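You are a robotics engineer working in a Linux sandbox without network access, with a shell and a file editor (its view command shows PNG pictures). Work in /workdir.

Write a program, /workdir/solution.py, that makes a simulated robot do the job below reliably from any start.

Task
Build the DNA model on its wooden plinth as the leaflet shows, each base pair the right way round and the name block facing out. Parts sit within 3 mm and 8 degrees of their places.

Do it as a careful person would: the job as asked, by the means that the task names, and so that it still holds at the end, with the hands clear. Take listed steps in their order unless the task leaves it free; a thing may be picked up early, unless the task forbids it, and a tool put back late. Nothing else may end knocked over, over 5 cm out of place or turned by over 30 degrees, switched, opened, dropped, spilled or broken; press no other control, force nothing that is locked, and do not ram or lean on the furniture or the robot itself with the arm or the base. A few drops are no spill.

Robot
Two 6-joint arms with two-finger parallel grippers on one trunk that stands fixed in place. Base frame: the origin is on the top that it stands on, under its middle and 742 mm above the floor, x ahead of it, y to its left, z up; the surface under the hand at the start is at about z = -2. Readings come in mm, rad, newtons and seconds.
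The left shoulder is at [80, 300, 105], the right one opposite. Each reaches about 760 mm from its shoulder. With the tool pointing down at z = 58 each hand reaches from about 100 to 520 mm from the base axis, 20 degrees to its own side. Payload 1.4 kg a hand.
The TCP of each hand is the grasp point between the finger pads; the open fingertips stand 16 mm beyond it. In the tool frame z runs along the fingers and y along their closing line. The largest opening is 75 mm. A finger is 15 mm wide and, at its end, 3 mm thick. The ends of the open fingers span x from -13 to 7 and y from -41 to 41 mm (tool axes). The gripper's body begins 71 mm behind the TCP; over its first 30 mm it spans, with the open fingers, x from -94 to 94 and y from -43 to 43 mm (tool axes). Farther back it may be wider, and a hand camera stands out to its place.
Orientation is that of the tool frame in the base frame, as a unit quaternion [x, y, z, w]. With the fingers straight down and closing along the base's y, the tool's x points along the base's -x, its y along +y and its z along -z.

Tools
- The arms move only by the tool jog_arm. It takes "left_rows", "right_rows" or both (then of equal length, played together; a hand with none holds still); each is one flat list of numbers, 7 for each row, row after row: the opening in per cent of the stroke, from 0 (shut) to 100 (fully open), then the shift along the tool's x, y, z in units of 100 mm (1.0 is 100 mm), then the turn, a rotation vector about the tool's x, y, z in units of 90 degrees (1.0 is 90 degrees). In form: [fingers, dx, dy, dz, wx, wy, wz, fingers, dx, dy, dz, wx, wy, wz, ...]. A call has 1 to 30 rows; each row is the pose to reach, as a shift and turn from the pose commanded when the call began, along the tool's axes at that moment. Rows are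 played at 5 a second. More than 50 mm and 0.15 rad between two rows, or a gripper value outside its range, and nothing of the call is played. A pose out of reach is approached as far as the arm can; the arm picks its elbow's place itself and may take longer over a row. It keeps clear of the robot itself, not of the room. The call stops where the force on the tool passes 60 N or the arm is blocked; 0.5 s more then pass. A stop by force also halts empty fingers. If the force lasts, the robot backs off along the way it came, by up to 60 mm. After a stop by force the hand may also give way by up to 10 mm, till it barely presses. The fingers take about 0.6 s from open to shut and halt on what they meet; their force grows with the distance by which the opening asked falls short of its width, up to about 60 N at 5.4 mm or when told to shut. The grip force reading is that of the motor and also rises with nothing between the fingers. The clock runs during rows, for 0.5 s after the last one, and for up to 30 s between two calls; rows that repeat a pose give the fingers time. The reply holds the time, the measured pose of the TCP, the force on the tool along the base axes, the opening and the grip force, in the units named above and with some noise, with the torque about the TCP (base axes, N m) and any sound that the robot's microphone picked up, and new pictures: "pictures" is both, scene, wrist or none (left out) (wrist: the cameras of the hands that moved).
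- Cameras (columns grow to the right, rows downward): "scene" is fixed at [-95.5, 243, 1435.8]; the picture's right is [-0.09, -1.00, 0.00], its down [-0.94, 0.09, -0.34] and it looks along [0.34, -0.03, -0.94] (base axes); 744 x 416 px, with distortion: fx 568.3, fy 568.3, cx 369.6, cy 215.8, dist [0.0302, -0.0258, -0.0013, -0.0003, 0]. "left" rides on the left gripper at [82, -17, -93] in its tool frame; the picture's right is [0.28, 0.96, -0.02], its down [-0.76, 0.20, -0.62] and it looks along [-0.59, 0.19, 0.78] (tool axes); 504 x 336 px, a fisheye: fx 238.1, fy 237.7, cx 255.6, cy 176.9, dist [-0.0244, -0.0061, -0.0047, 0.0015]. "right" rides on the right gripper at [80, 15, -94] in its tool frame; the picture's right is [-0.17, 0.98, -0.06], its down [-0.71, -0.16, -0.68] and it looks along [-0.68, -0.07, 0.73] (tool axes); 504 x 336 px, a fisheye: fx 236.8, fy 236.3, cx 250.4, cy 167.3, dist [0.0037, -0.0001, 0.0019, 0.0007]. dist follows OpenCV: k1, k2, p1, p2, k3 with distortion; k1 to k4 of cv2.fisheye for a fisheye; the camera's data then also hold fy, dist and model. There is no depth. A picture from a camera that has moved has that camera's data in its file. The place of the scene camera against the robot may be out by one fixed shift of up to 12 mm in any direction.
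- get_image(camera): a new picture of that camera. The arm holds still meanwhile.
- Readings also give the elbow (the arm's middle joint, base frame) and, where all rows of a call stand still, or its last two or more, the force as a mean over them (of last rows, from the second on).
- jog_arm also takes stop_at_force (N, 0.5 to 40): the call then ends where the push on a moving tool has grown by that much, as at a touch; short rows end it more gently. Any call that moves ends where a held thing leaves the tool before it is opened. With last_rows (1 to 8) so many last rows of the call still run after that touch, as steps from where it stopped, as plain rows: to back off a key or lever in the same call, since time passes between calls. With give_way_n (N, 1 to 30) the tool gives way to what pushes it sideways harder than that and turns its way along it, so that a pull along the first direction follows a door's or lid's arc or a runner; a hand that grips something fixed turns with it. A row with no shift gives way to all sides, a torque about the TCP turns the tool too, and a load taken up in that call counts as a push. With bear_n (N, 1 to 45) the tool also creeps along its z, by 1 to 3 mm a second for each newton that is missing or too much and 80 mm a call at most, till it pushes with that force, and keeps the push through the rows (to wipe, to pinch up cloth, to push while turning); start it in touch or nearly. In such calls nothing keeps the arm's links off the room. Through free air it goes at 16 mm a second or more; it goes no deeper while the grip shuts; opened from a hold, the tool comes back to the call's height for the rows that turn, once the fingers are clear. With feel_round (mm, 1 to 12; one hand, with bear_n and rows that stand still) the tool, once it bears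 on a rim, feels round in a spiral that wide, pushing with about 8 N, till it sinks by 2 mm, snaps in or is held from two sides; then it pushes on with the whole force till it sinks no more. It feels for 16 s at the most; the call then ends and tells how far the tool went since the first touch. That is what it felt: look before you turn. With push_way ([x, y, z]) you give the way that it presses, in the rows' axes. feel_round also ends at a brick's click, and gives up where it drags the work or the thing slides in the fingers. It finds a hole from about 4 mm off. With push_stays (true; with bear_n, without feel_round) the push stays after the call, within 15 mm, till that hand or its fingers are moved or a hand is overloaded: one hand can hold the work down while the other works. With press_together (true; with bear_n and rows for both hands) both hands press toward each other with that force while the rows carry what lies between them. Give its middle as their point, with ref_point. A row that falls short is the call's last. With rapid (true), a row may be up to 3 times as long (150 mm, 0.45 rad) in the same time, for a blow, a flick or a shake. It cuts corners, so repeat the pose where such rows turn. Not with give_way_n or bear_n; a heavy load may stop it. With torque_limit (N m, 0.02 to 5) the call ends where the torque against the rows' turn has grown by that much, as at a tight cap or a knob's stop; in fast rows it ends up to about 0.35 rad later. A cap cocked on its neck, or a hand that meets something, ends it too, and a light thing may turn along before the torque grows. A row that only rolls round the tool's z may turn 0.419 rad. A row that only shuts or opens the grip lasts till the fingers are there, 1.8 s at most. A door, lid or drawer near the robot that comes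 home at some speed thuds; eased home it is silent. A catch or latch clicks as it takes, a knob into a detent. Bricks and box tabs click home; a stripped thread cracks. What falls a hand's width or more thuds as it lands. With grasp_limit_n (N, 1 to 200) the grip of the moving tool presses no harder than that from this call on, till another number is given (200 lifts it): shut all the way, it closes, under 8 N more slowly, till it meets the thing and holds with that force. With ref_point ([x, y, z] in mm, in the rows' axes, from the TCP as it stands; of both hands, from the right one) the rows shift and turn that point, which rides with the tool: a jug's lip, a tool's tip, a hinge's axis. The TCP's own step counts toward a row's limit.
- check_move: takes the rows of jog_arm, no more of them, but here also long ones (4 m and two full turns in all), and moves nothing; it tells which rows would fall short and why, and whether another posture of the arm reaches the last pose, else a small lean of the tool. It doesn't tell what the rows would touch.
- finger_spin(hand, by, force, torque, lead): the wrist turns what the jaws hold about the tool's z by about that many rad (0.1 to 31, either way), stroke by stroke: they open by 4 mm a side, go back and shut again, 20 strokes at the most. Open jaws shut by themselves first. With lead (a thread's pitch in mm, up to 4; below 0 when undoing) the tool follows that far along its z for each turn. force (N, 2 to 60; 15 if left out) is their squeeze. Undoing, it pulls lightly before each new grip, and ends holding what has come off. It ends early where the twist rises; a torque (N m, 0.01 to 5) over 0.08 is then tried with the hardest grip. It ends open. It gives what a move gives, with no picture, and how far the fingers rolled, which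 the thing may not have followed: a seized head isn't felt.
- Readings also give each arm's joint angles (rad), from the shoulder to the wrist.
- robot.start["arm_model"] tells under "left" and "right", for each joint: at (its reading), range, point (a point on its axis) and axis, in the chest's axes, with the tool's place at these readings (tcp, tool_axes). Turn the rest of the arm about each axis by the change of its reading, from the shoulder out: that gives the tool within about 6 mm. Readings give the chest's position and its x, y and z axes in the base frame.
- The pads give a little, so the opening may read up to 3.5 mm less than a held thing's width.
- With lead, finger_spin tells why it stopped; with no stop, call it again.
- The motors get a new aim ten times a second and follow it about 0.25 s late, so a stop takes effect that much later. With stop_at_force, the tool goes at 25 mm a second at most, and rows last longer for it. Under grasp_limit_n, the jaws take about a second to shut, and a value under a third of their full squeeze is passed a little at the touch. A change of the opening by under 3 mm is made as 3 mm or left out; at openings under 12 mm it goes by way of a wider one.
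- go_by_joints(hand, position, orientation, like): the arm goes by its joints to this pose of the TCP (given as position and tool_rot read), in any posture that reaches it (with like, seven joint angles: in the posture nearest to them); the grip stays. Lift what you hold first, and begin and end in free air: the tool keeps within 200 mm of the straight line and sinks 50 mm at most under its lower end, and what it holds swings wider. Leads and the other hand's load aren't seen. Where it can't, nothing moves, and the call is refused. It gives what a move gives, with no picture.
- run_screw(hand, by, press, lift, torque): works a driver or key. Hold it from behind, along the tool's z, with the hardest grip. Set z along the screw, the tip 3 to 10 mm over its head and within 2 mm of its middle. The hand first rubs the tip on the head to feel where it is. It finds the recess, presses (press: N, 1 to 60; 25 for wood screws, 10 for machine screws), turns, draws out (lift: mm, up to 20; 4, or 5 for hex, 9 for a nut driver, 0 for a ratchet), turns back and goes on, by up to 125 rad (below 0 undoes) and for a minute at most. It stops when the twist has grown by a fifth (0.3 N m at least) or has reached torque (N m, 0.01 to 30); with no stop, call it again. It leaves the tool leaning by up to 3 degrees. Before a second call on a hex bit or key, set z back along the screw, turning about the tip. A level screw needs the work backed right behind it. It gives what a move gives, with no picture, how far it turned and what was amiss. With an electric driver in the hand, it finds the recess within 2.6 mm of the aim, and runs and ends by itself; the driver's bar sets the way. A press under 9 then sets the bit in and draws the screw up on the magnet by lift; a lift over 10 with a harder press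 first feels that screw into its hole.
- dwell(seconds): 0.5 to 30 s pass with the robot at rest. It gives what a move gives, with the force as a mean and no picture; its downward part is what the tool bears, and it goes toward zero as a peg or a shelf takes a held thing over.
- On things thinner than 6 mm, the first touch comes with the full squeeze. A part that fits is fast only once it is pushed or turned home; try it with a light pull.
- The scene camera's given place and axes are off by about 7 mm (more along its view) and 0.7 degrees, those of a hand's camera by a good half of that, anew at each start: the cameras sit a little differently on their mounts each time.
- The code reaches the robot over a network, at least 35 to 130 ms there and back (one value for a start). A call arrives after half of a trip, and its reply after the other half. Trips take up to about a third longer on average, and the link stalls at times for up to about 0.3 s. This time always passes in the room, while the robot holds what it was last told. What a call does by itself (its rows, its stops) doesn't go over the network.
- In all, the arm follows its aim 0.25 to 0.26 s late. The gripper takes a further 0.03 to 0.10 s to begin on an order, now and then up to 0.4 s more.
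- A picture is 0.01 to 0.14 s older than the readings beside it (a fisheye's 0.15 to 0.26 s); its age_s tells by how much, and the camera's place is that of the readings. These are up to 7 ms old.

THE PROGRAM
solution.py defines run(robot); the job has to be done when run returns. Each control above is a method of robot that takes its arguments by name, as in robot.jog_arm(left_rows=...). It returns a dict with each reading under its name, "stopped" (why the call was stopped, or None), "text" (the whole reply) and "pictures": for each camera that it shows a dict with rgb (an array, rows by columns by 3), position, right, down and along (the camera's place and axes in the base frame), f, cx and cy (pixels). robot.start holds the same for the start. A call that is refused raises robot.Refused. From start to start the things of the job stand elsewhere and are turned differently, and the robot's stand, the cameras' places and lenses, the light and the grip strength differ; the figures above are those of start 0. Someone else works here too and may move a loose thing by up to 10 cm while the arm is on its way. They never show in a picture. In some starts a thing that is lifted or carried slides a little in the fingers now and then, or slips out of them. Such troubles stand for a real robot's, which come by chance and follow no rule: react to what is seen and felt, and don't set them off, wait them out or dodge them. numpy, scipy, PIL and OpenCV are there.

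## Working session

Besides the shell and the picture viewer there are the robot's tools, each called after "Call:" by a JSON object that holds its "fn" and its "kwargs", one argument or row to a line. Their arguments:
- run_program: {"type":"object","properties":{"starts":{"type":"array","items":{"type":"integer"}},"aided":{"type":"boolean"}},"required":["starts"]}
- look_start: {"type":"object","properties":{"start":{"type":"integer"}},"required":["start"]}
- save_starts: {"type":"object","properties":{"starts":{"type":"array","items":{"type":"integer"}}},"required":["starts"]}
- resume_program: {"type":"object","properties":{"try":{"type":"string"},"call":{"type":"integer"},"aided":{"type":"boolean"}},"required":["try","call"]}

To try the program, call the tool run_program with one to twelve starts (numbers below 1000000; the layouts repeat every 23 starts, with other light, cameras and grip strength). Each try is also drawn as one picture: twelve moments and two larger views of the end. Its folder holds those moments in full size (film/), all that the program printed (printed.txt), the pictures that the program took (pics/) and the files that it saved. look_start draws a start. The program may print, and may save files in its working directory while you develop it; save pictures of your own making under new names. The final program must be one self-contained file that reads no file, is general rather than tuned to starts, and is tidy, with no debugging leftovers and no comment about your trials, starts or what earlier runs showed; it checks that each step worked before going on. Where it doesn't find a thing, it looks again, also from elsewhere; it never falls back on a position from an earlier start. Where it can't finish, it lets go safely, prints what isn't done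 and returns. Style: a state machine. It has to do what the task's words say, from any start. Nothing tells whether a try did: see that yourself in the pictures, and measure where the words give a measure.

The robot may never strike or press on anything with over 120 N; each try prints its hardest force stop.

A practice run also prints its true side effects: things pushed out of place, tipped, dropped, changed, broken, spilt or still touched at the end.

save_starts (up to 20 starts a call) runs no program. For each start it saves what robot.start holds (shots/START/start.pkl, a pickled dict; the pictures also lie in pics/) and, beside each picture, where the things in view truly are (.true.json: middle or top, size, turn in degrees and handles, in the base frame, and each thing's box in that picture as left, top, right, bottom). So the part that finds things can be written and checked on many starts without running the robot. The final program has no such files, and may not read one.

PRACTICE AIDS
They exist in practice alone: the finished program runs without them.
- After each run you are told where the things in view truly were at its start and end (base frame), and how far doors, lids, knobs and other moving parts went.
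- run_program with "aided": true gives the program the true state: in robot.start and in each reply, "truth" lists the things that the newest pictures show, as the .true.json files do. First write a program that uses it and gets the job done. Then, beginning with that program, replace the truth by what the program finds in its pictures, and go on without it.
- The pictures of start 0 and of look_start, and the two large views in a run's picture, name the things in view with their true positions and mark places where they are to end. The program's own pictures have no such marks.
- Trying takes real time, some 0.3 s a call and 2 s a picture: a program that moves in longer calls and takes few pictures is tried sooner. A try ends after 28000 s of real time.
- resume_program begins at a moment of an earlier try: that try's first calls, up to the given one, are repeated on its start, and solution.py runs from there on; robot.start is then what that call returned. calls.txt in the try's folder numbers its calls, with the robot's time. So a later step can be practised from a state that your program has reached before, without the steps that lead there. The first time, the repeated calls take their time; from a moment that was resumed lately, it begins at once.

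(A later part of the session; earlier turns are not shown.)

```bash
cd /workdir; cat > dev/truths.py <<'E'
import json,glob,pickle,numpy as np
def truth(s):
    out=[]
    for c in ('scene','left','right'):
        for t in json.load(open(f'/workdir/shots/{s}/pics/000_{c}.true.json'))['things']:
            k=t.get('centre',t.get('top'))
            if not any(o['name']==t['name'] and o.get('centre',o.get('top'))==k for o in out): out.append(t)
    return out
if __name__=='__main__':
  for s in range(40):
    T=truth(s)
    names={}
    for t in T: names.setdefault(t['name'],[]).append(t)
    print(s,{k[:12]:(len(v),v[0]['size']) for k,v in names.items()})
    for n in names:
        if 'rung' in n or 'pair' in n: 
            if any(t['tilt'] for t in names[n]): print('TILT',names[n])
            continue
        for t in names[n]: print('      ',{k:v for k,v in t.items() if k not in('box','size')})
E
python3 dev/truths.py
```

```text
0 {'model plinth': (1, [138.0, 138.0, 52.0]), 'name block': (1, [69.0, 16.0, 20.0]), 'backbone run': (7, [125.0, 47.0, 26.0]), 'green and re': (4, [87.0, 22.0, 9.0]), 'yellow and b': (3, [87.0, 22.0, 9.0])}
       {'name': 'model plinth', 'centre': [342.0, 211.0, 24.0], 'yaw': -99.0, 'tilt': 0, 'foot_top_z': [-2.0, 50.0]}
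       {'name': 'name block', 'centre': [467.0, -135.0, 8.0], 'yaw': -24.0, 'tilt': 0, 'foot_top_z': [-2.0, 18.0]}
1 {'model plinth': (1, [150.0, 150.0, 57.0]), 'name block': (1, [75.0, 17.0, 21.0]), 'backbone run': (8, [136.0, 51.0, 28.0]), 'green and re': (4, [94.0, 24.0, 9.0]), 'yellow and b': (2, [94.0, 24.0, 9.0])}
       {'name': 'model plinth', 'centre': [246.0, 223.0, 28.0], 'yaw': -95.0, 'tilt': 0, 'foot_top_z': [0.0, 57.0]}
       {'name': 'name block', 'centre': [363.0, -167.0, 10.0], 'yaw': 28.0, 'tilt': 0, 'foot_top_z': [0.0, 21.0]}
2 {'model plinth': (1, [136.0, 136.0, 51.0]), 'name block': (1, [68.0, 15.0, 19.0]), 'backbone run': (7, [123.0, 46.0, 25.0]), 'green and re': (4, [85.0, 21.0, 9.0]), 'yellow and b': (3, [85.0, 21.0, 9.0])}
       {'name': 'model plinth', 'centre': [298.0, -190.0, 19.0], 'yaw': -49.0, 'tilt': 0, 'foot_top_z': [-7.0, 45.0]}
       {'name': 'name block', 'centre': [578.0, -510.0, 3.0], 'yaw': 12.0, 'tilt': 0, 'foot_top_z': [-7.0, 13.0]}
3 {'model plinth': (1, [135.0, 135.0, 51.0]), 'name block': (1, [68.0, 15.0, 19.0]), 'backbone run': (7, [123.0, 46.0, 25.0]), 'green and re': (4, [85.0, 21.0, 8.0]), 'yellow and b': (3, [85.0, 21.0, 8.0])}
       {'name': 'model plinth', 'centre': [358.0, -193.0, 17.0], 'yaw': -90.0, 'tilt': 0, 'foot_top_z': [-9.0, 42.0]}
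       {'name': 'name block', 'centre': [619.0, -547.0, 1.0], 'yaw': 108.0, 'tilt': 0, 'foot_top_z': [-9.0, 11.0]}
4 {'model plinth': (1, [133.0, 133.0, 50.0]), 'name block': (1, [67.0, 15.0, 19.0]), 'backbone run': (7, [121.0, 45.0, 25.0]), 'green and re': (4, [84.0, 21.0, 8.0]), 'yellow and b': (3, [84.0, 21.0, 8.0])}
       {'name': 'model plinth', 'centre': [335.0, -136.0, 17.0], 'yaw': 91.0, 'tilt': 0, 'foot_top_z': [-8.0, 42.0]}
       {'name': 'name block', 'centre': [468.0, -459.0, 1.0], 'yaw': 0.0, 'tilt': 0, 'foot_top_z': [-8.0, 11.0]}
5 {'model plinth': (1, [132.0, 132.0, 50.0]), 'name block': (1, [66.0, 15.0, 19.0]), 'backbone run': (7, [120.0, 45.0, 25.0]), 'green and re': (4, [83.0, 21.0, 8.0]), 'yellow and b': (3, [83.0, 21.0, 8.0])}
       {'name': 'model plinth', 'centre': [222.0, -231.0, 19.0], 'yaw': -94.0, 'tilt': 0, 'foot_top_z': [-6.0, 44.0]}
       {'name': 'name block', 'centre': [320.0, -634.0, 3.0], 'yaw': -146.0, 'tilt': 0, 'foot_top_z': [-6.0, 13.0]}
6 {'model plinth': (1, [143.0, 143.0, 54.0]), 'name block': (1, [71.0, 16.0, 20.0]), 'backbone run': (7, [129.0, 49.0, 26.0]), 'green and re': (4, [90.0, 22.0, 9.0]), 'yellow and b': (3, [90.0, 22.0, 9.0])}
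       {'name': 'model plinth', 'centre': [294.0, 204.0, 24.0], 'yaw': -96.0, 'tilt': 0, 'foot_top_z': [-3.0, 51.0]}
       {'name': 'name block', 'centre': [433.0, -141.0, 7.0], 'yaw': -2.0, 'tilt': 0, 'foot_top_z': [-3.0, 17.0]}
7 {'model plinth': (1, [143.0, 143.0, 54.0]), 'name block': (1, [72.0, 16.0, 20.0]), 'backbone run': (7, [130.0, 49.0, 27.0]), 'green and re': (4, [90.0, 22.0, 9.0]), 'yellow and b': (3, [90.0, 22.0, 9.0])}
       {'name': 'model plinth', 'centre': [311.0, -210.0, 19.0], 'yaw': -98.0, 'tilt': 0, 'foot_top_z': [-8.0, 46.0]}
       {'name': 'name block', 'centre': [444.0, -595.0, 2.0], 'yaw': 12.0, 'tilt': 0, 'foot_top_z': [-8.0, 12.0]}
8 {'model plinth': (1, [135.0, 135.0, 51.0]), 'name block': (1, [68.0, 15.0, 19.0]), 'backbone run': (7, [123.0, 46.0, 25.0]), 'green and re': (4, [85.0, 21.0, 9.0]), 'yellow and b': (3, [85.0, 21.0, 9.0])}
       {'name': 'model plinth', 'centre': [306.0, 185.0, 19.0], 'yaw': 153.0, 'tilt': 0, 'foot_top_z': [-6.0, 45.0]}
       {'name': 'name block', 'centre': [281.0, -181.0, 3.0], 'yaw': -24.0, 'tilt': 0, 'foot_top_z': [-6.0, 13.0]}
9 {'model plinth': (1, [150.0, 150.0, 57.0]), 'name block': (1, [75.0, 17.0, 21.0]), 'backbone run': (7, [136.0, 51.0, 28.0]), 'green and re': (4, [94.0, 24.0, 9.0]), 'yellow and b': (3, [94.0, 24.0, 9.0])}
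       {'name': 'model plinth', 'centre': [340.0, 187.0, 21.0], 'yaw': -105.0, 'tilt': 0, 'foot_top_z': [-8.0, 49.0]}
       {'name': 'name block', 'centre': [375.0, -141.0, 3.0], 'yaw': -15.0, 'tilt': 0, 'foot_top_z': [-8.0, 14.0]}
10 {'model plinth': (1, [140.0, 140.0, 53.0]), 'name block': (1, [70.0, 16.0, 20.0]), 'backbone run': (7, [127.0, 48.0, 26.0]), 'green and re': (4, [88.0, 22.0, 9.0]), 'yellow and b': (3, [88.0, 22.0, 9.0])}
       {'name': 'model plinth', 'centre': [372.0, -162.0, 20.0], 'yaw': -73.0, 'tilt': 0, 'foot_top_z': [-7.0, 46.0]}
       {'name': 'name block', 'centre': [535.0, -498.0, 3.0], 'yaw': -57.0, 'tilt': 0, 'foot_top_z': [-7.0, 13.0]}
11 {'model plinth': (1, [129.0, 129.0, 49.0]), 'name block': (1, [65.0, 15.0, 18.0]), 'backbone run': (7, [117.0, 44.0, 24.0]), 'green and re': (4, [81.0, 20.0, 8.0]), 'yellow and b': (3, [81.0, 20.0, 8.0])}
       {'name': 'model plinth', 'centre': [306.0, -232.0, 18.0], 'yaw': -94.0, 'tilt': 0, 'foot_top_z': [-7.0, 42.0]}
       {'name': 'name block', 'centre': [380.0, -599.0, 2.0], 'yaw': 5.0, 'tilt': 0, 'foot_top_z': [-7.0, 12.0]}
12 {'model plinth': (1, [138.0, 138.0, 52.0]), 'name block': (1, [69.0, 16.0, 20.0]), 'backbone run': (7, [125.0, 47.0, 26.0]), 'green and re': (4, [87.0, 22.0, 9.0]), 'yellow and b': (3, [87.0, 22.0, 9.0])}
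       {'name': 'model plinth', 'centre': [357.0, -66.0, 19.0], 'yaw': -98.0, 'tilt': 0, 'foot_top_z': [-8.0, 45.0]}
       {'name': 'name block', 'centre': [403.0, -441.0, 2.0], 'yaw': -9.0, 'tilt': 0, 'foot_top_z': [-8.0, 12.0]}
13 {'model plinth': (1, [146.0, 146.0, 55.0]), 'name block': (1, [73.0, 17.0, 21.0]), 'backbone run': (7, [133.0, 50.0, 27.0]), 'green and re': (4, [92.0, 23.0, 9.0]), 'yellow and b': (3, [92.0, 23.0, 9.0])}
       {'name': 'model plinth', 'centre': [241.0, 120.0, 19.0], 'yaw': 81.0, 'tilt': 0, 'foot_top_z': [-9.0, 46.0]}
       {'name': 'name block', 'centre': [346.0, -266.0, 1.0], 'yaw': -45.0, 'tilt': 0, 'foot_top_z': [-9.0, 12.0]}
14 {'model plinth': (1, [131.0, 131.0, 49.0]), 'name block': (1, [65.0, 15.0, 19.0]), 'backbone run': (7, [119.0, 45.0, 24.0]), 'green and re': (4, [82.0, 21.0, 8.0]), 'yellow and b': (3, [82.0, 21.0, 8.0])}
       {'name': 'model plinth', 'centre': [334.0, 230.0, 20.0], 'yaw': -90.0, 'tilt': 0, 'foot_top_z': [-4.0, 45.0]}
       {'name': 'name block', 'centre': [245.0, -184.0, 5.0], 'yaw': 7.0, 'tilt': 0, 'foot_top_z': [-4.0, 14.0]}
15 {'model plinth': (1, [135.0, 135.0, 51.0]), 'name block': (1, [67.0, 15.0, 19.0]), 'backbone run': (7, [122.0, 46.0, 25.0]), 'green and re': (4, [85.0, 21.0, 8.0]), 'yellow and b': (3, [85.0, 21.0, 8.0])}
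       {'name': 'model plinth', 'centre': [244.0, 171.0, 16.0], 'yaw': -86.0, 'tilt': 0, 'foot_top_z': [-10.0, 41.0]}
       {'name': 'name block', 'centre': [386.0, -198.0, 0.0], 'yaw': 15.0, 'tilt': 0, 'foot_top_z': [-10.0, 9.0]}
16 {'model plinth': (1, [150.0, 150.0, 57.0]), 'name block': (1, [75.0, 17.0, 21.0]), 'backbone run': (7, [136.0, 51.0, 28.0]), 'green and re': (4, [94.0, 24.0, 9.0]), 'yellow and b': (3, [94.0, 24.0, 9.0])}
       {'name': 'model plinth', 'centre': [276.0, 209.0, 26.0], 'yaw': -99.0, 'tilt': 0, 'foot_top_z': [-2.0, 55.0]}
       {'name': 'name block', 'centre': [427.0, -181.0, 9.0], 'yaw': 111.0, 'tilt': 0, 'foot_top_z': [-2.0, 19.0]}
17 {'model plinth': (1, [143.0, 143.0, 54.0]), 'name block': (1, [72.0, 16.0, 20.0]), 'backbone run': (7, [130.0, 49.0, 27.0]), 'green and re': (4, [90.0, 23.0, 9.0]), 'yellow and b': (3, [90.0, 23.0, 9.0])}
       {'name': 'model plinth', 'centre': [256.0, 236.0, 20.0], 'yaw': -62.0, 'tilt': 0, 'foot_top_z': [-7.0, 47.0]}
       {'name': 'name block', 'centre': [419.0, -92.0, 3.0], 'yaw': 6.0, 'tilt': 0, 'foot_top_z': [-7.0, 14.0]}
18 {'model plinth': (1, [143.0, 143.0, 54.0]), 'name block': (1, [71.0, 16.0, 20.0]), 'backbone run': (7, [129.0, 49.0, 26.0]), 'green and re': (4, [90.0, 22.0, 9.0]), 'yellow and b': (3, [90.0, 22.0, 9.0])}
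       {'name': 'model plinth', 'centre': [328.0, -108.0, 20.0], 'yaw': -88.0, 'tilt': 0, 'foot_top_z': [-7.0, 47.0]}
       {'name': 'name block', 'centre': [464.0, -427.0, 3.0], 'yaw': 27.0, 'tilt': 0, 'foot_top_z': [-7.0, 14.0]}
19 {'model plinth': (1, [146.0, 146.0, 55.0]), 'name block': (1, [73.0, 17.0, 21.0]), 'backbone run': (7, [133.0, 50.0, 27.0]), 'green and re': (4, [92.0, 23.0, 9.0]), 'yellow and b': (3, [92.0, 23.0, 9.0])}
       {'name': 'model plinth', 'centre': [275.0, 252.0, 22.0], 'yaw': -85.0, 'tilt': 0, 'foot_top_z': [-6.0, 49.0]}
       {'name': 'name block', 'centre': [254.0, -143.0, 4.0], 'yaw': 19.0, 'tilt': 0, 'foot_top_z': [-6.0, 15.0]}
20 {'model plinth': (1, [135.0, 135.0, 51.0]), 'name block': (1, [67.0, 15.0, 19.0]), 'backbone run': (7, [122.0, 46.0, 25.0]), 'green and re': (4, [85.0, 21.0, 8.0]), 'yellow and b': (3, [85.0, 21.0, 8.0])}
       {'name': 'model plinth', 'centre': [308.0, -142.0, 18.0], 'yaw': -86.0, 'tilt': 0, 'foot_top_z': [-8.0, 43.0]}
       {'name': 'name block', 'centre': [394.0, -469.0, 2.0], 'yaw': -12.0, 'tilt': 0, 'foot_top_z': [-8.0, 11.0]}
21 {'model plinth': (1, [148.0, 148.0, 56.0]), 'name block': (1, [74.0, 17.0, 21.0]), 'backbone run': (7, [135.0, 51.0, 28.0]), 'green and re': (4, [93.0, 23.0, 9.0]), 'yellow and b': (3, [93.0, 23.0, 9.0])}
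       {'name': 'model plinth', 'centre': [304.0, 191.0, 22.0], 'yaw': -96.0, 'tilt': 0, 'foot_top_z': [-6.0, 50.0]}
       {'name': 'name block', 'centre': [456.0, -157.0, 4.0], 'yaw': -23.0, 'tilt': 0, 'foot_top_z': [-6.0, 15.0]}
22 {'model plinth': (1, [132.0, 132.0, 50.0]), 'name block': (1, [66.0, 15.0, 19.0]), 'backbone run': (7, [119.0, 45.0, 24.0]), 'green and re': (4, [83.0, 21.0, 8.0]), 'yellow and b': (3, [83.0, 21.0, 8.0])}
       {'name': 'model plinth', 'centre': [370.0, 276.0, 25.0], 'yaw': -98.0, 'tilt': 0, 'foot_top_z': [0.0, 49.0]}
       {'name': 'name block', 'centre': [349.0, -140.0, 9.0], 'yaw': -39.0, 'tilt': 0, 'foot_top_z': [0.0, 18.0]}
23 {'model plinth': (1, [138.0, 138.0, 52.0]), 'name block': (1, [69.0, 16.0, 20.0]), 'backbone run': (7, [125.0, 47.0, 26.0]), 'green and re': (4, [87.0, 22.0, 9.0]), 'yellow and b': (3, [87.0, 22.0, 9.0])}
       {'name': 'model plinth', 'centre': [342.0, 211.0, 24.0], 'yaw': -99.0, 'tilt': 0, 'foot_top_z': [-2.0, 50.0]}
       {'name': 'name block', 'centre': [467.0, -135.0, 8.0], 'yaw': -24.0, 'tilt': 0, 'foot_top_z': [-2.0, 18.0]}
24 {'model plinth': (1, [150.0, 150.0, 57.0]), 'name block': (1, [75.0, 17.0, 21.0]), 'backbone run': (7, [136.0, 51.0, 28.0]), 'green and re': (4, [94.0, 24.0, 9.0]), 'yellow and b': (3, [94.0, 24.0, 9.0])}
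       {'name': 'model plinth', 'centre': [246.0, 223.0, 28.0], 'yaw': -95.0, 'tilt': 0, 'foot_top_z': [0.0, 57.0]}
       {'name': 'name block', 'centre': [363.0, -167.0, 10.0], 'yaw': 28.0, 'tilt': 0, 'foot_top_z': [0.0, 21.0]}
25 {'model plinth': (1, [136.0, 136.0, 51.0]), 'name block': (1, [68.0, 15.0, 19.0]), 'backbone run': (7, [123.0, 46.0, 25.0]), 'green and re': (4, [85.0, 21.0, 9.0]), 'yellow and b': (3, [85.0, 21.0, 9.0])}
       {'name': 'model plinth', 'centre': [298.0, -190.0, 19.0], 'yaw': -49.0, 'tilt': 0, 'foot_top_z': [-7.0, 45.0]}
       {'name': 'name block', 'centre': [578.0, -510.0, 3.0], 'yaw': 12.0, 'tilt': 0, 'foot_top_z': [-7.0, 13.0]}
26 {'model plinth': (1, [135.0, 135.0, 51.0]), 'name block': (1, [68.0, 15.0, 19.0]), 'backbone run': (7, [123.0, 46.0, 25.0]), 'green and re': (4, [85.0, 21.0, 8.0]), 'yellow and b': (3, [85.0, 21.0, 8.0])}
       {'name': 'model plinth', 'centre': [358.0, -193.0, 17.0], 'yaw': -90.0, 'tilt': 0, 'foot_top_z': [-9.0, 42.0]}
       {'name': 'name block', 'centre': [619.0, -547.0, 1.0], 'yaw': 108.0, 'tilt': 0, 'foot_top_z': [-9.0, 11.0]}
27 {'model plinth': (1, [133.0, 133.0, 50.0]), 'name block': (1, [67.0, 15.0, 19.0]), 'backbone run': (7, [121.0, 45.0, 25.0]), 'green and re': (4, [84.0, 21.0, 8.0]), 'yellow and b': (3, [84.0, 21.0, 8.0])}
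       {'name': 'model plinth', 'centre': [335.0, -136.0, 17.0], 'yaw': 91.0, 'tilt': 0, 'foot_top_z': [-8.0, 42.0]}
       {'name': 'name block', 'centre': [468.0, -459.0, 1.0], 'yaw': 0.0, 'tilt': 0, 'foot_top_z': [-8.0, 11.0]}
28 {'model plinth': (1, [132.0, 132.0, 50.0]), 'name block': (1, [66.0, 15.0, 19.0]), 'backbone run': (7, [120.0, 45.0, 25.0]), 'green and re': (4, [83.0, 21.0, 8.0]), 'yellow and b': (3, [83.0, 21.0, 8.0])}
       {'name': 'model plinth', 'centre': [222.0, -231.0, 19.0], 'yaw': -94.0, 'tilt': 0, 'foot_top_z': [-6.0, 44.0]}
       {'name': 'name block', 'centre': [320.0, -634.0, 3.0], 'yaw': -146.0, 'tilt': 0, 'foot_top_z': [-6.0, 13.0]}
29 {'model plinth': (1, [143.0, 143.0, 54.0]), 'name block': (1, [71.0, 16.0, 20.0]), 'backbone run': (7, [129.0, 49.0, 26.0]), 'green and re': (4, [90.0, 22.0, 9.0]), 'yellow and b': (3, [90.0, 22.0, 9.0])}
       {'name': 'model plinth', 'centre': [294.0, 204.0, 24.0], 'yaw': -96.0, 'tilt': 0, 'foot_top_z': [-3.0, 51.0]}
       {'name': 'name block', 'centre': [433.0, -141.0, 7.0], 'yaw': -2.0, 'tilt': 0, 'foot_top_z': [-3.0, 17.0]}
30 {'model plinth': (1, [143.0, 143.0, 54.0]), 'name block': (1, [72.0, 16.0, 20.0]), 'backbone run': (7, [130.0, 49.0, 27.0]), 'green and re': (4, [90.0, 22.0, 9.0]), 'yellow and b': (3, [90.0, 22.0, 9.0])}
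       {'name': 'model plinth', 'centre': [311.0, -210.0, 19.0], 'yaw': -98.0, 'tilt': 0, 'foot_top_z': [-8.0, 46.0]}
       {'name': 'name block', 'centre': [444.0, -595.0, 2.0], 'yaw': 12.0, 'tilt': 0, 'foot_top_z': [-8.0, 12.0]}
31 {'model plinth': (1, [135.0, 135.0, 51.0]), 'name block': (1, [68.0, 15.0, 19.0]), 'backbone run': (7, [123.0, 46.0, 25.0]), 'green and re': (4, [85.0, 21.0, 9.0]), 'yellow and b': (3, [85.0, 21.0, 9.0])}
       {'name': 'model plinth', 'centre': [306.0, 185.0, 19.0], 'yaw': 153.0, 'tilt': 0, 'foot_top_z': [-6.0, 45.0]}
       {'name': 'name block', 'centre': [281.0, -181.0, 3.0], 'yaw': -24.0, 'tilt': 0, 'foot_top_z': [-6.0, 13.0]}
32 {'model plinth': (1, [150.0, 150.0, 57.0]), 'name block': (1, [75.0, 17.0, 21.0]), 'backbone run': (7, [136.0, 51.0, 28.0]), 'green and re': (4, [94.0, 24.0, 9.0]), 'yellow and b': (3, [94.0, 24.0, 9.0])}
       {'name': 'model plinth', 'centre': [340.0, 187.0, 21.0], 'yaw': -105.0, 'tilt': 0, 'foot_top_z': [-8.0, 49.0]}
       {'name': 'name block', 'centre': [375.0, -141.0, 3.0], 'yaw': -15.0, 'tilt': 0, 'foot_top_z': [-8.0, 14.0]}
33 {'model plinth': (1, [140.0, 140.0, 53.0]), 'name block': (1, [70.0, 16.0, 20.0]), 'backbone run': (7, [127.0, 48.0, 26.0]), 'green and re': (4, [88.0, 22.0, 9.0]), 'yellow and b': (3, [88.0, 22.0, 9.0])}
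       {'name': 'model plinth', 'centre': [372.0, -162.0, 20.0], 'yaw': -73.0, 'tilt': 0, 'foot_top_z': [-7.0, 46.0]}
       {'name': 'name block', 'centre': [535.0, -498.0, 3.0], 'yaw': -57.0, 'tilt': 0, 'foot_top_z': [-7.0, 13.0]}
34 {'model plinth': (1, [129.0, 129.0, 49.0]), 'name block': (1, [65.0, 15.0, 18.0]), 'backbone run': (7, [117.0, 44.0, 24.0]), 'green and re': (4, [81.0, 20.0, 8.0]), 'yellow and b': (3, [81.0, 20.0, 8.0])}
       {'name': 'model plinth', 'centre': [306.0, -232.0, 18.0], 'yaw': -94.0, 'tilt': 0, 'foot_top_z': [-7.0, 42.0]}
       {'name': 'name block', 'centre': [380.0, -599.0, 2.0], 'yaw': 5.0, 'tilt': 0, 'foot_top_z': [-7.0, 12.0]}
35 {'model plinth': (1, [138.0, 138.0, 52.0]), 'name block': (1, [69.0, 16.0, 20.0]), 'backbone run': (7, [125.0, 47.0, 26.0]), 'green and re': (4, [87.0, 22.0, 9.0]), 'yellow and b': (3, [87.0, 22.0, 9.0])}
       {'name': 'model plinth', 'centre': [357.0, -66.0, 19.0], 'yaw': -98.0, 'tilt': 0, 'foot_top_z': [-8.0, 45.0]}
       {'name': 'name block', 'centre': [403.0, -441.0, 2.0], 'yaw': -9.0, 'tilt': 0, 'foot_top_z': [-8.0, 12.0]}
36 {'model plinth': (1, [146.0, 146.0, 55.0]), 'name block': (1, [73.0, 17.0, 21.0]), 'backbone run': (7, [133.0, 50.0, 27.0]), 'green and re': (4, [92.0, 23.0, 9.0]), 'yellow and b': (3, [92.0, 23.0, 9.0])}
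       {'name': 'model plinth', 'centre': [241.0, 120.0, 19.0], 'yaw': 81.0, 'tilt': 0, 'foot_top_z': [-9.0, 46.0]}
       {'name': 'name block', 'centre': [346.0, -266.0, 1.0], 'yaw': -45.0, 'tilt': 0, 'foot_top_z': [-9.0, 12.0]}
37 {'model plinth': (1, [131.0, 131.0, 49.0]), 'name block': (1, [65.0, 15.0, 19.0]), 'backbone run': (8, [119.0, 45.0, 24.0]), 'green and re': (3, [82.0, 21.0, 8.0]), 'yellow and b': (3, [82.0, 21.0, 8.0])}
       {'name': 'model plinth', 'centre': [334.0, 230.0, 20.0], 'yaw': -90.0, 'tilt': 0, 'foot_top_z': [-4.0, 45.0]}
       {'name': 'name block', 'centre': [245.0, -184.0, 5.0], 'yaw': 7.0, 'tilt': 0, 'foot_top_z': [-4.0, 14.0]}
38 {'model plinth': (1, [135.0, 135.0, 51.0]), 'name block': (1, [67.0, 15.0, 19.0]), 'backbone run': (7, [122.0, 46.0, 25.0]), 'green and re': (4, [85.0, 21.0, 8.0]), 'yellow and b': (3, [85.0, 21.0, 8.0])}
       {'name': 'model plinth', 'centre': [244.0, 171.0, 16.0], 'yaw': -86.0, 'tilt': 0, 'foot_top_z': [-10.0, 41.0]}
       {'name': 'name block', 'centre': [386.0, -198.0, 0.0], 'yaw': 15.0, 'tilt': 0, 'foot_top_z': [-10.0, 9.0]}
39 {'model plinth': (1, [150.0, 150.0, 57.0]), 'name block': (1, [75.0, 17.0, 21.0]), 'backbone run': (7, [136.0, 51.0, 28.0]), 'green and re': (4, [94.0, 24.0, 9.0]), 'yellow and b': (3, [94.0, 24.0, 9.0])}
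       {'name': 'model plinth', 'centre': [276.0, 209.0, 26.0], 'yaw': -99.0, 'tilt': 0, 'foot_top_z': [-2.0, 55.0]}
       {'name': 'name block', 'centre': [427.0, -181.0, 9.0], 'yaw': 111.0, 'tilt': 0, 'foot_top_z': [-2.0, 19.0]}
```

```bash
cd /workdir; python3 -c "
import cv2
im=cv2.imread('shots/16/pics/000_scene.png')[20:300,420:720]
cv2.imwrite('view/a.png',cv2.resize(im,None,fx=4,fy=4,interpolation=cv2.INTER_CUBIC))"
```

```text
(no output)
```

View /workdir/view/a.png

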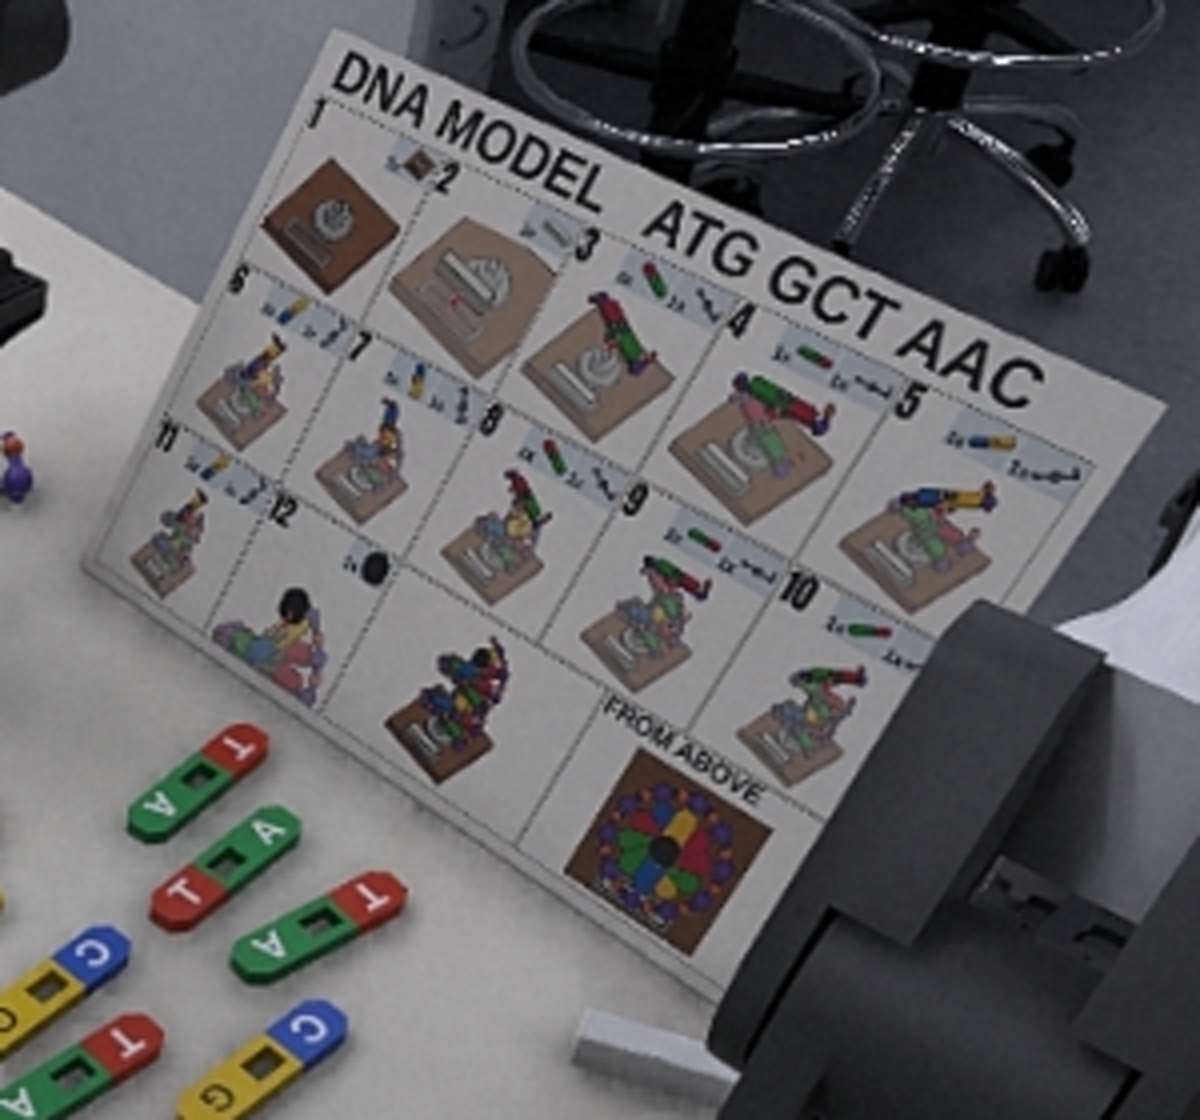

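```bash
cd /workdir; cat > dev/kin.py <<'E'
import numpy as np, cv2
from scipy.spatial.transform import Rotation as Rot
def rodr(v): return cv2.Rodrigues(np.asarray(v,float))[0]
def rvec(R): return Rot.from_matrix(R).as_rotvec()
def pose(R=None,p=(0,0,0)):
    T=np.eye(4)
    if R is not None: T[:3,:3]=R
    T[:3,3]=p
    return T
def inv(T):
    return pose(T[:3,:3].T,-T[:3,:3].T@T[:3,3])
def Rz(a): return rodr([0,0,a])
def Ry(a): return rodr([0,a,0])
def Rx(a): return rodr([a,0,0])
DOWN=np.diag([-1.,1,-1])
J=[0,1,3,4,5,6]
class Kin:
    def __init__(s,start,side):
        m=start['arm_model'][side]
        c=np.array([0,0,105.])
        s.at=np.array(m['at'])[J]; s.rng=np.array(m['range'])[J]
        s.pt=np.array(m['point'])[J]+c; s.ax=np.array(m['axis'])[J]
        s.ax/=np.linalg.norm(s.ax,axis=1)[:,None]
        R=np.array(m['tool_axes']).T
        Rq=Rot.from_quat(start[side+'_tool_rot']).as_matrix()
        if np.abs(R.T-Rq).sum()<np.abs(R-Rq).sum(): R=R.T
        s.T0=pose(Rot.from_matrix(R).as_matrix(),np.array(m['tcp'])+c)
    def fk(s,q,jac=False):
        T=np.eye(4); A=[];P=[]
        for i in range(6):
            A.append(T[:3,:3]@s.ax[i]); P.append(T[:3,:3]@s.pt[i]+T[:3,3])
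            R=rodr(s.ax[i]*(q[i]-s.at[i]))
            T=T@pose(R,s.pt[i]-R@s.pt[i])
        T=T@s.T0
        if not jac: return T
        A=np.array(A);P=np.array(P)
        return T,np.vstack([np.cross(A,T[:3,3]-P).T,A.T]),P
    def ik(s,T,q=None,margin=0.0):
        q=np.array(s.at if q is None else q,float)
        W=np.array([1,1,1,200,200,200.])
        for it in range(60):
            F,Jm,_=s.fk(q,True)
            e=np.r_[T[:3,3]-F[:3,3],rvec(T[:3,:3]@F[:3,:3].T)]*W
            if np.abs(e).max()<0.02: break
            Jw=Jm*W[:,None]
            d=np.linalg.solve(Jw.T@Jw+25*np.eye(6),Jw.T@e)
            d*=min(1,0.4/max(1e-9,np.abs(d).max()))
            q=q+d
        q[5]=(q[5]+np.pi)%(2*np.pi)-np.pi
        return q,np.abs(e).max(),np.minimum(q-s.rng[:,0],s.rng[:,1]-q)
E
cat > dev/reach.py <<'E'
from kin import *
import pickle
d=pickle.load(open('/workdir/shots/0/start.pkl','rb'))
k=Kin(d,'left')
print(k.T0, Rot.from_quat(d['left_tool_rot']).as_matrix())
for z in (0,20,60,100,140,160,180,200,220,240,260,300):
    row=[]
    for r in (80,100,130,160,200,250,300,350,400,450,500,530,560,600,650,700):
        best=None
        for tilt in sorted(range(-40,70,2),key=abs):
            q,e,m=k.ik(pose(Ry(-np.radians(tilt))@DOWN,[60+r,300,z]))
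            if e<0.1 and m.min()>0: best=tilt;break
        row.append(f'{r}:{best}')
    print(z,' '.join(row))
from truths import truth
for s in range(23):
    T=truth(s)+ (truth(s+23) if s+23<40 else [])
    f=lambda t:(int(np.hypot(t['centre'][0]-60,t['centre'][1]-300)),int(np.hypot(t['centre'][0]-60,t['centre'][1]+300)))
    print(s,'pl',{f(t) for t in T if 'plinth' in t['name']},'nb',{f(t) for t in T if 'name' in t['name']},'rung',sorted({min(f(t))*(1 if f(t)[0]<f(t)[1] else -1) for t in T if 'rung' in t['name']}),'pair',sorted({min(f(t))*(1 if f(t)[0]<f(t)[1] else -1) for t in T if 'pair' in t['name']}))
E
cd dev; python3 reach.py
```

```text
[[-9.99858330e-01 -1.06838357e-03 -1.67981591e-02  3.96300000e+02]
 [-1.03141884e-03  9.99997028e-01 -2.20903242e-03  2.96900000e+02]
 [ 1.68004693e-02 -2.19139353e-03 -9.99856461e-01  1.16800000e+02]
 [ 0.00000000e+00  0.00000000e+00  0.00000000e+00  1.00000000e+00]] [[-0.99983601 -0.00201783 -0.01799651]
 [-0.00198184  0.999996   -0.00201783]
 [ 0.01800051 -0.00198184 -0.99983601]]
0 80:0 100:0 130:0 160:0 200:0 250:0 300:0 350:0 400:0 450:0 500:8 530:14 560:22 600:30 650:42 700:56
20 80:0 100:0 130:0 160:0 200:0 250:0 300:0 350:0 400:0 450:0 500:8 530:16 560:22 600:32 650:44 700:56
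60 80:0 100:0 130:0 160:0 200:0 250:0 300:0 350:0 400:0 450:2 500:12 530:20 560:26 600:34 650:46 700:58
100 80:0 100:0 130:0 160:0 200:0 250:0 300:0 350:0 400:0 450:6 500:16 530:24 560:30 600:38 650:50 700:62
140 80:2 100:0 130:0 160:0 200:0 250:0 300:0 350:0 400:6 450:12 500:22 530:28 560:34 600:42 650:52 700:64
160 80:14 100:6 130:0 160:0 200:0 250:0 300:0 350:4 400:8 450:16 500:24 530:30 560:36 600:44 650:54 700:66
180 80:24 100:16 130:8 160:4 200:2 250:2 300:4 350:8 400:12 450:18 500:28 530:34 560:40 600:46 650:58 700:68
200 80:30 100:22 130:16 160:10 200:8 250:6 300:8 350:12 400:16 450:22 500:30 530:36 560:42 600:50 650:60 700:None
220 80:36 100:30 130:22 160:16 200:12 250:12 300:12 350:16 400:20 450:26 500:34 530:40 560:44 600:52 650:62 700:None
240 80:40 100:34 130:28 160:22 200:18 250:16 300:16 350:18 400:22 450:28 500:36 530:42 560:48 600:54 650:64 700:None
260 80:44 100:40 130:32 160:28 200:24 250:22 300:22 350:22 400:26 450:32 500:40 530:46 560:50 600:58 650:68 700:None
300 80:52 100:48 130:42 160:38 200:34 250:30 300:30 350:30 400:34 450:40 500:48 530:52 560:58 600:64 650:None 700:None
0 pl {(295, 583)} nb {(595, 439)} rung [134, 313, 323, 360, 430, 455, 515] pair [-442, -365, -274, 274, 312, 411, 481]
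1 pl {(201, 555)} nb {(556, 330)} rung [210, 236, 335, 375, 455, 467, 482, 562] pair [-400, -302, -255, 256, 316, 393, 407]
2 pl {(544, 262)} nb {(961, 558)} rung [-482, -469, -389, 204, 237, 353, 564] pair [-435, -427, -395, -306, -282, -197]
3 pl {(576, 316)} nb {(1014, 611)} rung [-454, -433, -243, 145, 280, 364, 456, 537] pair [-437, -431, -402, -365, -323, -217, -184]
4 pl {(515, 320)} nb {(861, 437)} rung [-463, 198, 224, 280, 321, 472, 529] pair [-409, -375, -334, -303, -278, -212, -173]
5 pl {(555, 176)} nb {(969, 423)} rung [-514, -370, -344, -134, 137, 274, 474] pair [-373, -369, -366, -297, -268, -238, -149]
6 pl {(252, 555)} nb {(577, 405)} rung [200, 206, 363, 370, 375, 413, 477] pair [-446, -382, -290, -254, 316, 441, 473]
7 pl {(568, 266)} nb {(973, 484)} rung [-400, -311, 131, 275, 287, 434, 564] pair [-424, -373, -365, -360, -257, -240, -176]
8 pl {(271, 543)} nb {(529, 251)} rung [179, 269, 376, 395, 421, 477, 560] pair [-437, -283, -243, 249, 357, 411, 439]
9 pl {(301, 561)} nb {(541, 352)} rung [132, 300, 321, 429, 453, 477, 522] pair [-434, -376, -325, -278, 281, 339, 433]
10 pl {(557, 341)} nb {(928, 514)} rung [-487, -243, 200, 320, 346, 405, 564] pair [-437, -389, -365, -261, -242, -182, -154]
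11 pl {(586, 255)} nb {(954, 437)} rung [-363, -359, -253, -157, 292, 367, 462] pair [-414, -391, -371, -356, -277, -214, -154]
12 pl {(471, 378)} nb {(816, 370)} rung [-506, -185, 175, 206, 294, 349, 552] pair [-479, -404, -390, -389, -291, -243, -180]
13 pl {(255, 457)} nb {(634, 288)} rung [204, 276, 317, 384, 414, 438, 554] pair [-448, -363, -355, -289, -243, -198, 400]
14 pl {(282, 596)} nb {(518, 218)} rung [127, 182, 325, 387, 401, 453, 475, 555] pair [-459, -363, -319, 263, 318, 332, 437]
15 pl {(224, 505)} nb {(595, 341)} rung [148, 233, 313, 352, 363, 475, 500] pair [-411, -353, -268, -235, 326, 402, 416]
16 pl {(234, 552)} nb {(605, 385)} rung [260, 298, 356, 442, 448, 454, 558] pair [-429, -347, -225, 281, 341, 431, 434]
17 pl {(206, 570)} nb {(531, 414)} rung [134, 190, 261, 318, 367, 396, 411] pair [-427, -267, 182, 288, 382, 388, 390]
18 pl {(488, 329)} nb {(831, 423)} rung [-478, 159, 280, 315, 337, 387, 477] pair [-444, -387, -353, -243, -202, -140, -118]
19 pl {(220, 592)} nb {(483, 249)} rung [184, 187, 222, 339, 356, 376, 402] pair [-417, -314, -285, 263, 282, 341, 387]
20 pl {(506, 294)} nb {(838, 374)} rung [-450, -375, 266, 312, 347, 485, 525] pair [-408, -356, -329, -251, -239, -230, -227]
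21 pl {(267, 548)} nb {(604, 421)} rung [137, 192, 346, 354, 429, 561, 563] pair [-429, -419, -378, 285, 320, 415, 462]
22 pl {(310, 654)} nb {(526, 330)} rung [146, 182, 297, 438, 451, 461, 594] pair [-376, -290, -248, 188, 263, 394, 470]
```

```bash
cd /workdir; cat > dev/probe_head.py <<'E'
import pickle
class Rec:
    def __init__(s,robot):
        s.r=robot; s.log=[('start',{},robot.start)]; s.start=robot.start; s.Refused=robot.Refused
    def __getattr__(s,n):
        def f(**k):
            o=getattr(s.r,n)(**k); s.log.append((n,k,o)); return o
        return f
    def save(s): pickle.dump(s.log,open('log.pkl','wb'))
def meas(o,side): return pose(Rot.from_quat(o[side+'_tool_rot']).as_matrix(),o[side+'_position'])
def goj(R,side,T):
    try:
        o=R.go_by_joints(hand=side,position=[float(v) for v in T[:3,3]],orientation=[float(v) for v in Rot.from_matrix(T[:3,:3]).as_quat()])
    except R.Refused as e:
        print('refused',e); return None
    M=meas(o,side)
    print(side,'t',o['clock'],T[:3,3].round(),'err',(M[:3,3]-T[:3,3]).round(1),np.degrees(rvec(M[:3,:3]@T[:3,:3].T)).round(1),o[side+'_contact_force'],o['stopped'])
    return o
def run(robot):
    R=Rec(robot)
    try: main(R)
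    finally: R.save()
E
cat > dev/p1.py <<'E'
def main(R):
    print(R.start['truth'])
    d=np.radians
    o=goj(R,'left',pose(Ry(-d(30))@DOWN,[400,300,200])); print(o['text'])
    for y,z,x in ((130,200,500),(30,200,500),(30,110,470),(130,110,470)):
        goj(R,'left',pose(Ry(-d(35))@DOWN,[x,y,z]))
        o=R.get_image(camera='left')
    print(o['text'],o.keys(),o['truth'])
    goj(R,'left',pose(Ry(-d(10))@DOWN,[400,210,130]))
    goj(R,'left',pose(DOWN,[380,210,85])); R.get_image(camera='left')
    goj(R,'left',pose(Ry(d(25))@DOWN,[350,210,85])); R.get_image(camera='left')
    goj(R,'left',pose(DOWN,[350,410,100]))
    goj(R,'left',pose(DOWN,[370,415,60])); R.get_image(camera='left')
    goj(R,'left',pose(Rz(d(90))@DOWN,[352,430,55])); R.get_image(camera='left')
    goj(R,'left',pose(Rz(d(45))@Ry(-d(40))@DOWN,[400,630,50])); R.get_image(camera='left')
    goj(R,'right',pose(Ry(-d(30))@DOWN,[400,-300,200]))
    for y,z,x in ((-160,200,490),(-60,200,490),(-60,110,460),(-160,110,460)):
        goj(R,'right',pose(Ry(-d(35))@DOWN,[x,y,z]))
        o=R.get_image(camera='right')
    goj(R,'right',pose(Rz(d(30))@Ry(-d(10))@DOWN,[440,-220,55])); o=R.get_image(camera='right'); print(o['truth'])
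    goj(R,'right',pose(Rz(d(30))@DOWN,[380,-98,45])); o=R.get_image(camera='right')
    R.get_image(camera='scene')
E
cat dev/kin.py dev/probe_head.py dev/p1.py > solution.py
```

```text
(no output)
```

Call:
{"fn": "run_program", "kwargs": {
  "starts": [0],
  "aided": true
}}

```text
start 0: the program ran to its end; ended at 18 s after 35 calls; force stops 0; side effects: none; picture: runs/004_start0/film.png
truly, at the start (base frame, mm): model plinth middle [342.0, 211.0, 24.0], turned -99.0 degrees; name block middle [467.0, -135.0, 8.0], turned -24.0 degrees; backbone rung middle [166.0, 218.0, 11.0], turned -75.0 degrees; green and red base pair middle [170.0, -49.0, 2.0], turned 29.0 degrees; backbone rung middle [352.0, 415.0, 11.0], turned 11.0 degrees; green and red base pair middle [417.0, 96.0, 2.0], turned -2.0 degrees; backbone rung middle [277.0, 540.0, 11.0], turned 3.0 degrees; yellow and blue base pair middle [228.0, 83.0, 2.0], turned -29.0 degrees; backbone rung middle [173.0, 642.0, 11.0], turned -102.0 degrees; yellow and blue base pair middle [441.0, 5.0, 2.0], turned -162.0 degrees; backbone rung middle [489.0, 265.0, 11.0], turned 77.0 degrees; yellow and blue base pair middle [365.0, -98.0, 2.0], turned -179.0 degrees; backbone rung middle [488.0, 456.0, 11.0], turned 22.0 degrees; green and red base pair middle [215.0, 29.0, 2.0], turned -3.0 degrees; backbone rung middle [426.0, 663.0, 11.0], turned 69.0 degrees; green and red base pair middle [425.0, -50.0, 2.0], turned 2.0 degrees
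truly, at the end (base frame, mm): model plinth middle [342.0, 211.0, 24.0], turned -99.0 degrees; name block middle [467.0, -135.0, 8.0], turned -24.0 degrees; backbone rung middle [166.0, 218.0, 11.0], turned -75.0 degrees; green and red base pair middle [170.0, -49.0, 2.0], turned 29.0 degrees; backbone rung middle [352.0, 415.0, 11.0], turned 11.0 degrees; green and red base pair middle [417.0, 96.0, 2.0], turned -2.0 degrees; backbone rung middle [277.0, 540.0, 11.0], turned 3.0 degrees; yellow and blue base pair middle [228.0, 83.0, 2.0], turned -29.0 degrees; backbone rung middle [173.0, 642.0, 11.0], turned -102.0 degrees; yellow and blue base pair middle [441.0, 5.0, 2.0], turned -162.0 degrees; backbone rung middle [489.0, 265.0, 11.0], turned 77.0 degrees; yellow and blue base pair middle [365.0, -98.0, 2.0], turned -179.0 degrees; backbone rung middle [488.0, 456.0, 11.0], turned 22.0 degrees; green and red base pair middle [215.0, 29.0, 2.0], turned -3.0 degrees; backbone rung middle [426.0, 663.0, 11.0], turned 69.0 degrees; green and red base pair middle [425.0, -50.0, 2.0], turned 2.0 degrees
.3] [1.5, 0.6, 1.8] None
right t 17.1 [ 440. -220.   55.] err [-0.1  0.4  1.5] [-0.2 -0.4 -0.4] [-3.4, -0.6, -1.2] None
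[{'name': 'model plinth', 'centre': [342.0, 211.0, 24.0], 'size': [138.0, 138.0, 52.0], 'yaw': -99.0, 'tilt': 0, 'foot_top_z': [-2.0, 50.0]}, {'name': 'name block', 'centre': [467.0, -135.0, 8.0], 'size': [69.0, 16.0, 20.0], 'yaw': -24.0, 'tilt': 0, 'foot_top_z': [-2.0, 18.0]}, {'name': 'backbone rung', 'centre': [166.0, 218.0, 11.0], 'size': [125.0, 47.0, 26.0], 'yaw': -75.0, 'tilt': 0, 'foot_top_z': [-2.0, 24.0]}, {'name': 'green and red base pair', 'centre': [170.0, -49.0, 2.0], 'size': [87.0, 22.0, 9.0], 'yaw': 29.0, 'tilt': 0, 'foot_top_z': [-2.0, 7.0]}, {'name': 'backbone rung', 'centre': [352.0, 415.0, 11.0], 'size': [125.0, 47.0, 26.0], 'yaw': 11.0, 'tilt': 0, 'foot_top_z': [-2.0, 24.0]}, {'name': 'green and red base pair', 'centre': [417.0, 96.0, 2.0], 'size': [87.0, 22.0, 9.0], 'yaw': -2.0, 'tilt': 0, 'foot_top_z': [-2.0, 7.0]}, {'name': 'backbone rung', 'centre': [277.0, 540.0, 11.0], 'size': [125.0, 47.0, 26.0], 'yaw': 3.0, 'tilt': 0, 'foot_top_z': [-2.0, 24.0]}, {'name': 'yellow and blue base pair', 'centre': [228.0, 83.0, 2.0], 'size': [87.0, 22.0, 9.0], 'yaw': -29.0, 'tilt': 0, 'foot_top_z': [-2.0, 7.0]}, {'name': 'backbone rung', 'centre': [173.0, 642.0, 11.0], 'size': [125.0, 47.0, 26.0], 'yaw': -102.0, 'tilt': 0, 'foot_top_z': [-2.0, 24.0]}, {'name': 'yellow and blue base pair', 'centre': [441.0, 5.0, 2.0], 'size': [87.0, 22.0, 9.0], 'yaw': -162.0, 'tilt': 0, 'foot_top_z': [-2.0, 7.0]}, {'name': 'backbone rung', 'centre': [489.0, 265.0, 11.0], 'size': [125.0, 47.0, 26.0], 'yaw': 77.0, 'tilt': 0, 'foot_top_z': [-2.0, 24.0]}, {'name': 'yellow and blue base pair', 'centre': [365.0, -98.0, 2.0], 'size': [87.0, 22.0, 9.0], 'yaw': -179.0, 'tilt': 0, 'foot_top_z': [-2.0, 7.0]}, {'name': 'backbone rung', 'centre': [488.0, 456.0, 11.0], 'size': [125.0, 47.0, 26.0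], 'yaw': 22.0, 'tilt': 0, 'foot_top_z': [-2.0, 24.0]}, {'name': 'green and red base pair', 'centre': [215.0, 29.0, 2.0], 'size': [87.0, 22.0, 9.0], 'yaw': -3.0, 'tilt': 0, 'foot_top_z': [-2.0, 7.0]}, {'name': 'backbone rung', 'centre': [426.0, 663.0, 11.0], 'size': [125.0, 47.0, 26.0], 'yaw': 69.0, 'tilt': 0, 'foot_top_z': [-2.0, 24.0]}, {'name': 'green and red base pair', 'centre': [425.0, -50.0, 2.0], 'size': [87.0, 22.0, 9.0], 'yaw': 2.0, 'tilt': 0, 'foot_top_z': [-2.0, 7.0]}]
right t 18.1 [380. -98.  45.] err [-0.9  1.1  1.6] [ 0.5 -0.1  0.3] [-3.9, -2.2, -0.3] None
```

```bash
cd /workdir/runs/004_start0; ls . pics; cut -c1-260 printed.txt | head -70; cat calls.txt | head -5 | cut -c1-300
```

```text
.:
calls.txt
film
film.png
log.pkl
pics
printed.txt
solution.py

pics:
000_left.json
000_left.png
000_right.json
000_right.png
000_scene.json
000_scene.png
003_left.json
003_left.png
005_left.json
005_left.png
007_left.json
007_left.png
009_left.json
009_left.png
013_left.json
013_left.png
015_left.json
015_left.png
018_left.json
018_left.png
020_left.json
020_left.png
023_left.json
023_left.png
026_right.json
026_right.png
028_right.json
028_right.png
030_right.json
030_right.png
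033_right.json
033_right.png
035_right.json
035_right.png
037_right.json
037_right.png
038_scene.json
038_scene.png
[{'name': 'model plinth', 'centre': [342.0, 211.0, 24.0], 'size': [138.0, 138.0, 52.0], 'yaw': -99.0, 'tilt': 0, 'foot_top_z': [-2.0, 50.0]}, {'name': 'name block', 'centre': [467.0, -135.0, 8.0], 'size': [69.0, 16.0, 20.0], 'yaw': -24.0, 'tilt': 0, 'foot_top_
left t 1.0 [400. 300. 200.] err [ 1.5 -1.5  3.5] [-0.2 -0.1 -0.2] [1.3, 0.0, 1.8] None
clock: 1.0
left_position: [401.5, 298.5, 203.5]
left_tool_rot: [0.001, 0.966, -0.002, 0.26]
left_contact_force: [1.3, 0.0, 1.8]
left_torque: [-0.01, 0.0, 0.01]
left_finger_gap: 75.0
left_finger_force: 0.0
left_joint angles: [0.002, -0.019, 0.0, 1.573, 1.063, 1.567, 0.003]
left_elbow: [75.0, 299.9, 369.1]
right_position: [397.1, -296.1, 121.2]
right_tool_rot: [0.0, 1.0, 0.002, -0.013]
right_contact_force: [0.0, 0.3, -0.1]
right_torque: [-0.01, -0.01, -0.01]
right_finger_gap: 75.0
right_finger_force: 0.0
right_joint angles: [0.009, 0.454, 0.0, 1.286, 1.428, 1.567, 0.009]
right_elbow: [195.9, -299.0, 342.1]
chest position: [-0.0, 0.0, 105.0]
chest axes: [[1.0, 0.0, 0.0], [0.0, 1.0, 0.0], [0.0, 0.0, 1.0]]
left t 2.2 [500. 130. 200.] err [-1.2  1.3  0.9] [-0.2 -0.3 -0.1] [-2.7, 0.9, -1.7] None
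refused it found no way there; nothing moved
left t 3.2 [470.  30. 110.] err [ 0.2 -0.9  1.2] [-0.1  0.1 -0.3] [1.9, -1.4, 1.2] None
left t 4.2 [470. 130. 110.] err [ 0.8 -1.8 -0.1] [ 0.  -0.   0.3] [2.0, -1.6, 0.7] None
taken dict_keys(['stopped', 'text', 'taken', 'truth', 'pictures']) [{'name': 'model plinth', 'centre': [342.0, 211.0, 24.0], 'size': [138.0, 138.0, 52.0], 'yaw': -99.0, 'tilt': 0, 'foot_top_z': [-2.0, 50.0]}, {'name': 'name block', 'centre': [467.0, -135.0, 8.
left t 5.2 [400. 210. 130.] err [-0.4  0.5 -3.4] [0.3 0.2 0. ] [-3.1, 0.2, -0.3] None
left t 6.0 [380. 210.  85.] err [ 2.  -0.2  1.6] [ 0.2 -0.6 -0.2] [-0.5, -0.2, 0.7] None
refused it found no way there; nothing moved
left t 7.3 [350. 410. 100.] err [ 3.1  0.6 -1.4] [ 0.6 -0.1 -0.3] [2.0, -0.3, 0.0] None
left t 8.1 [370. 415.  60.] err [-0.4  1.3  3.1] [ 0.6 -0.1 -0.2] [0.1, 0.7, -0.4] None
left t 9.4 [352. 430.  55.] err [ 0.2  0.5 -0.9] [ 0.   0.3 -0.7] [1.4, 1.1, 0.7] None
left t 10.6 [400. 630.  50.] err [ 0.2 -1.4  2.1] [-0.2 -0.4  0.1] [-1.7, -2.0, -1.1] None
right t 11.7 [ 400. -300.  200.] err [0.1 1.  2.5] [ 0.1 -0.   0.1] [-0.2, 0.6, 0.2] None
right t 12.7 [ 490. -160.  200.] err [-0.5 -0.8  0.9] [-0.1 -0.   0.2] [-3.1, -1.3, -2.2] None
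right t 13.8 [490. -60. 200.] err [ 0.2 -0.3  1.4] [ 0.2 -0.2  0.1] [-3.7, -3.1, -2.6] None
right t 15.0 [460. -60. 110.] err [ 1.4 -0.4 -0.6] [-0.1  0.2 -0.1] [2.9, 2.1, 0.3] None
right t 16.0 [ 460. -160.  110.] err [ 1.3  1.3 -0.8] [-0.3 -0.  -0.3] [1.5, 0.6, 1.8] None
right t 17.1 [ 440. -220.   55.] err [-0.1  0.4  1.5] [-0.2 -0.4 -0.4] [-3.4, -0.6, -1.2] None
[{'name': 'model plinth', 'centre': [342.0, 211.0, 24.0], 'size': [138.0, 138.0, 52.0], 'yaw': -99.0, 'tilt': 0, 'foot_top_z': [-2.0, 50.0]}, {'name': 'name block', 'centre': [467.0, -135.0, 8.0], 'size': [69.0, 16.0, 20.0], 'yaw': -24.0, 'tilt': 0, 'foot_top_
right t 18.1 [380. -98.  45.] err [-0.9  1.1  1.6] [ 0.5 -0.1  0.3] [-3.9, -2.2, -0.3] None
1 1.0 s go_by_joints
2 2.2 s go_by_joints
3 2.2 s get_image
4 2.3 s get_image
5 3.2 s go_by_joints
```

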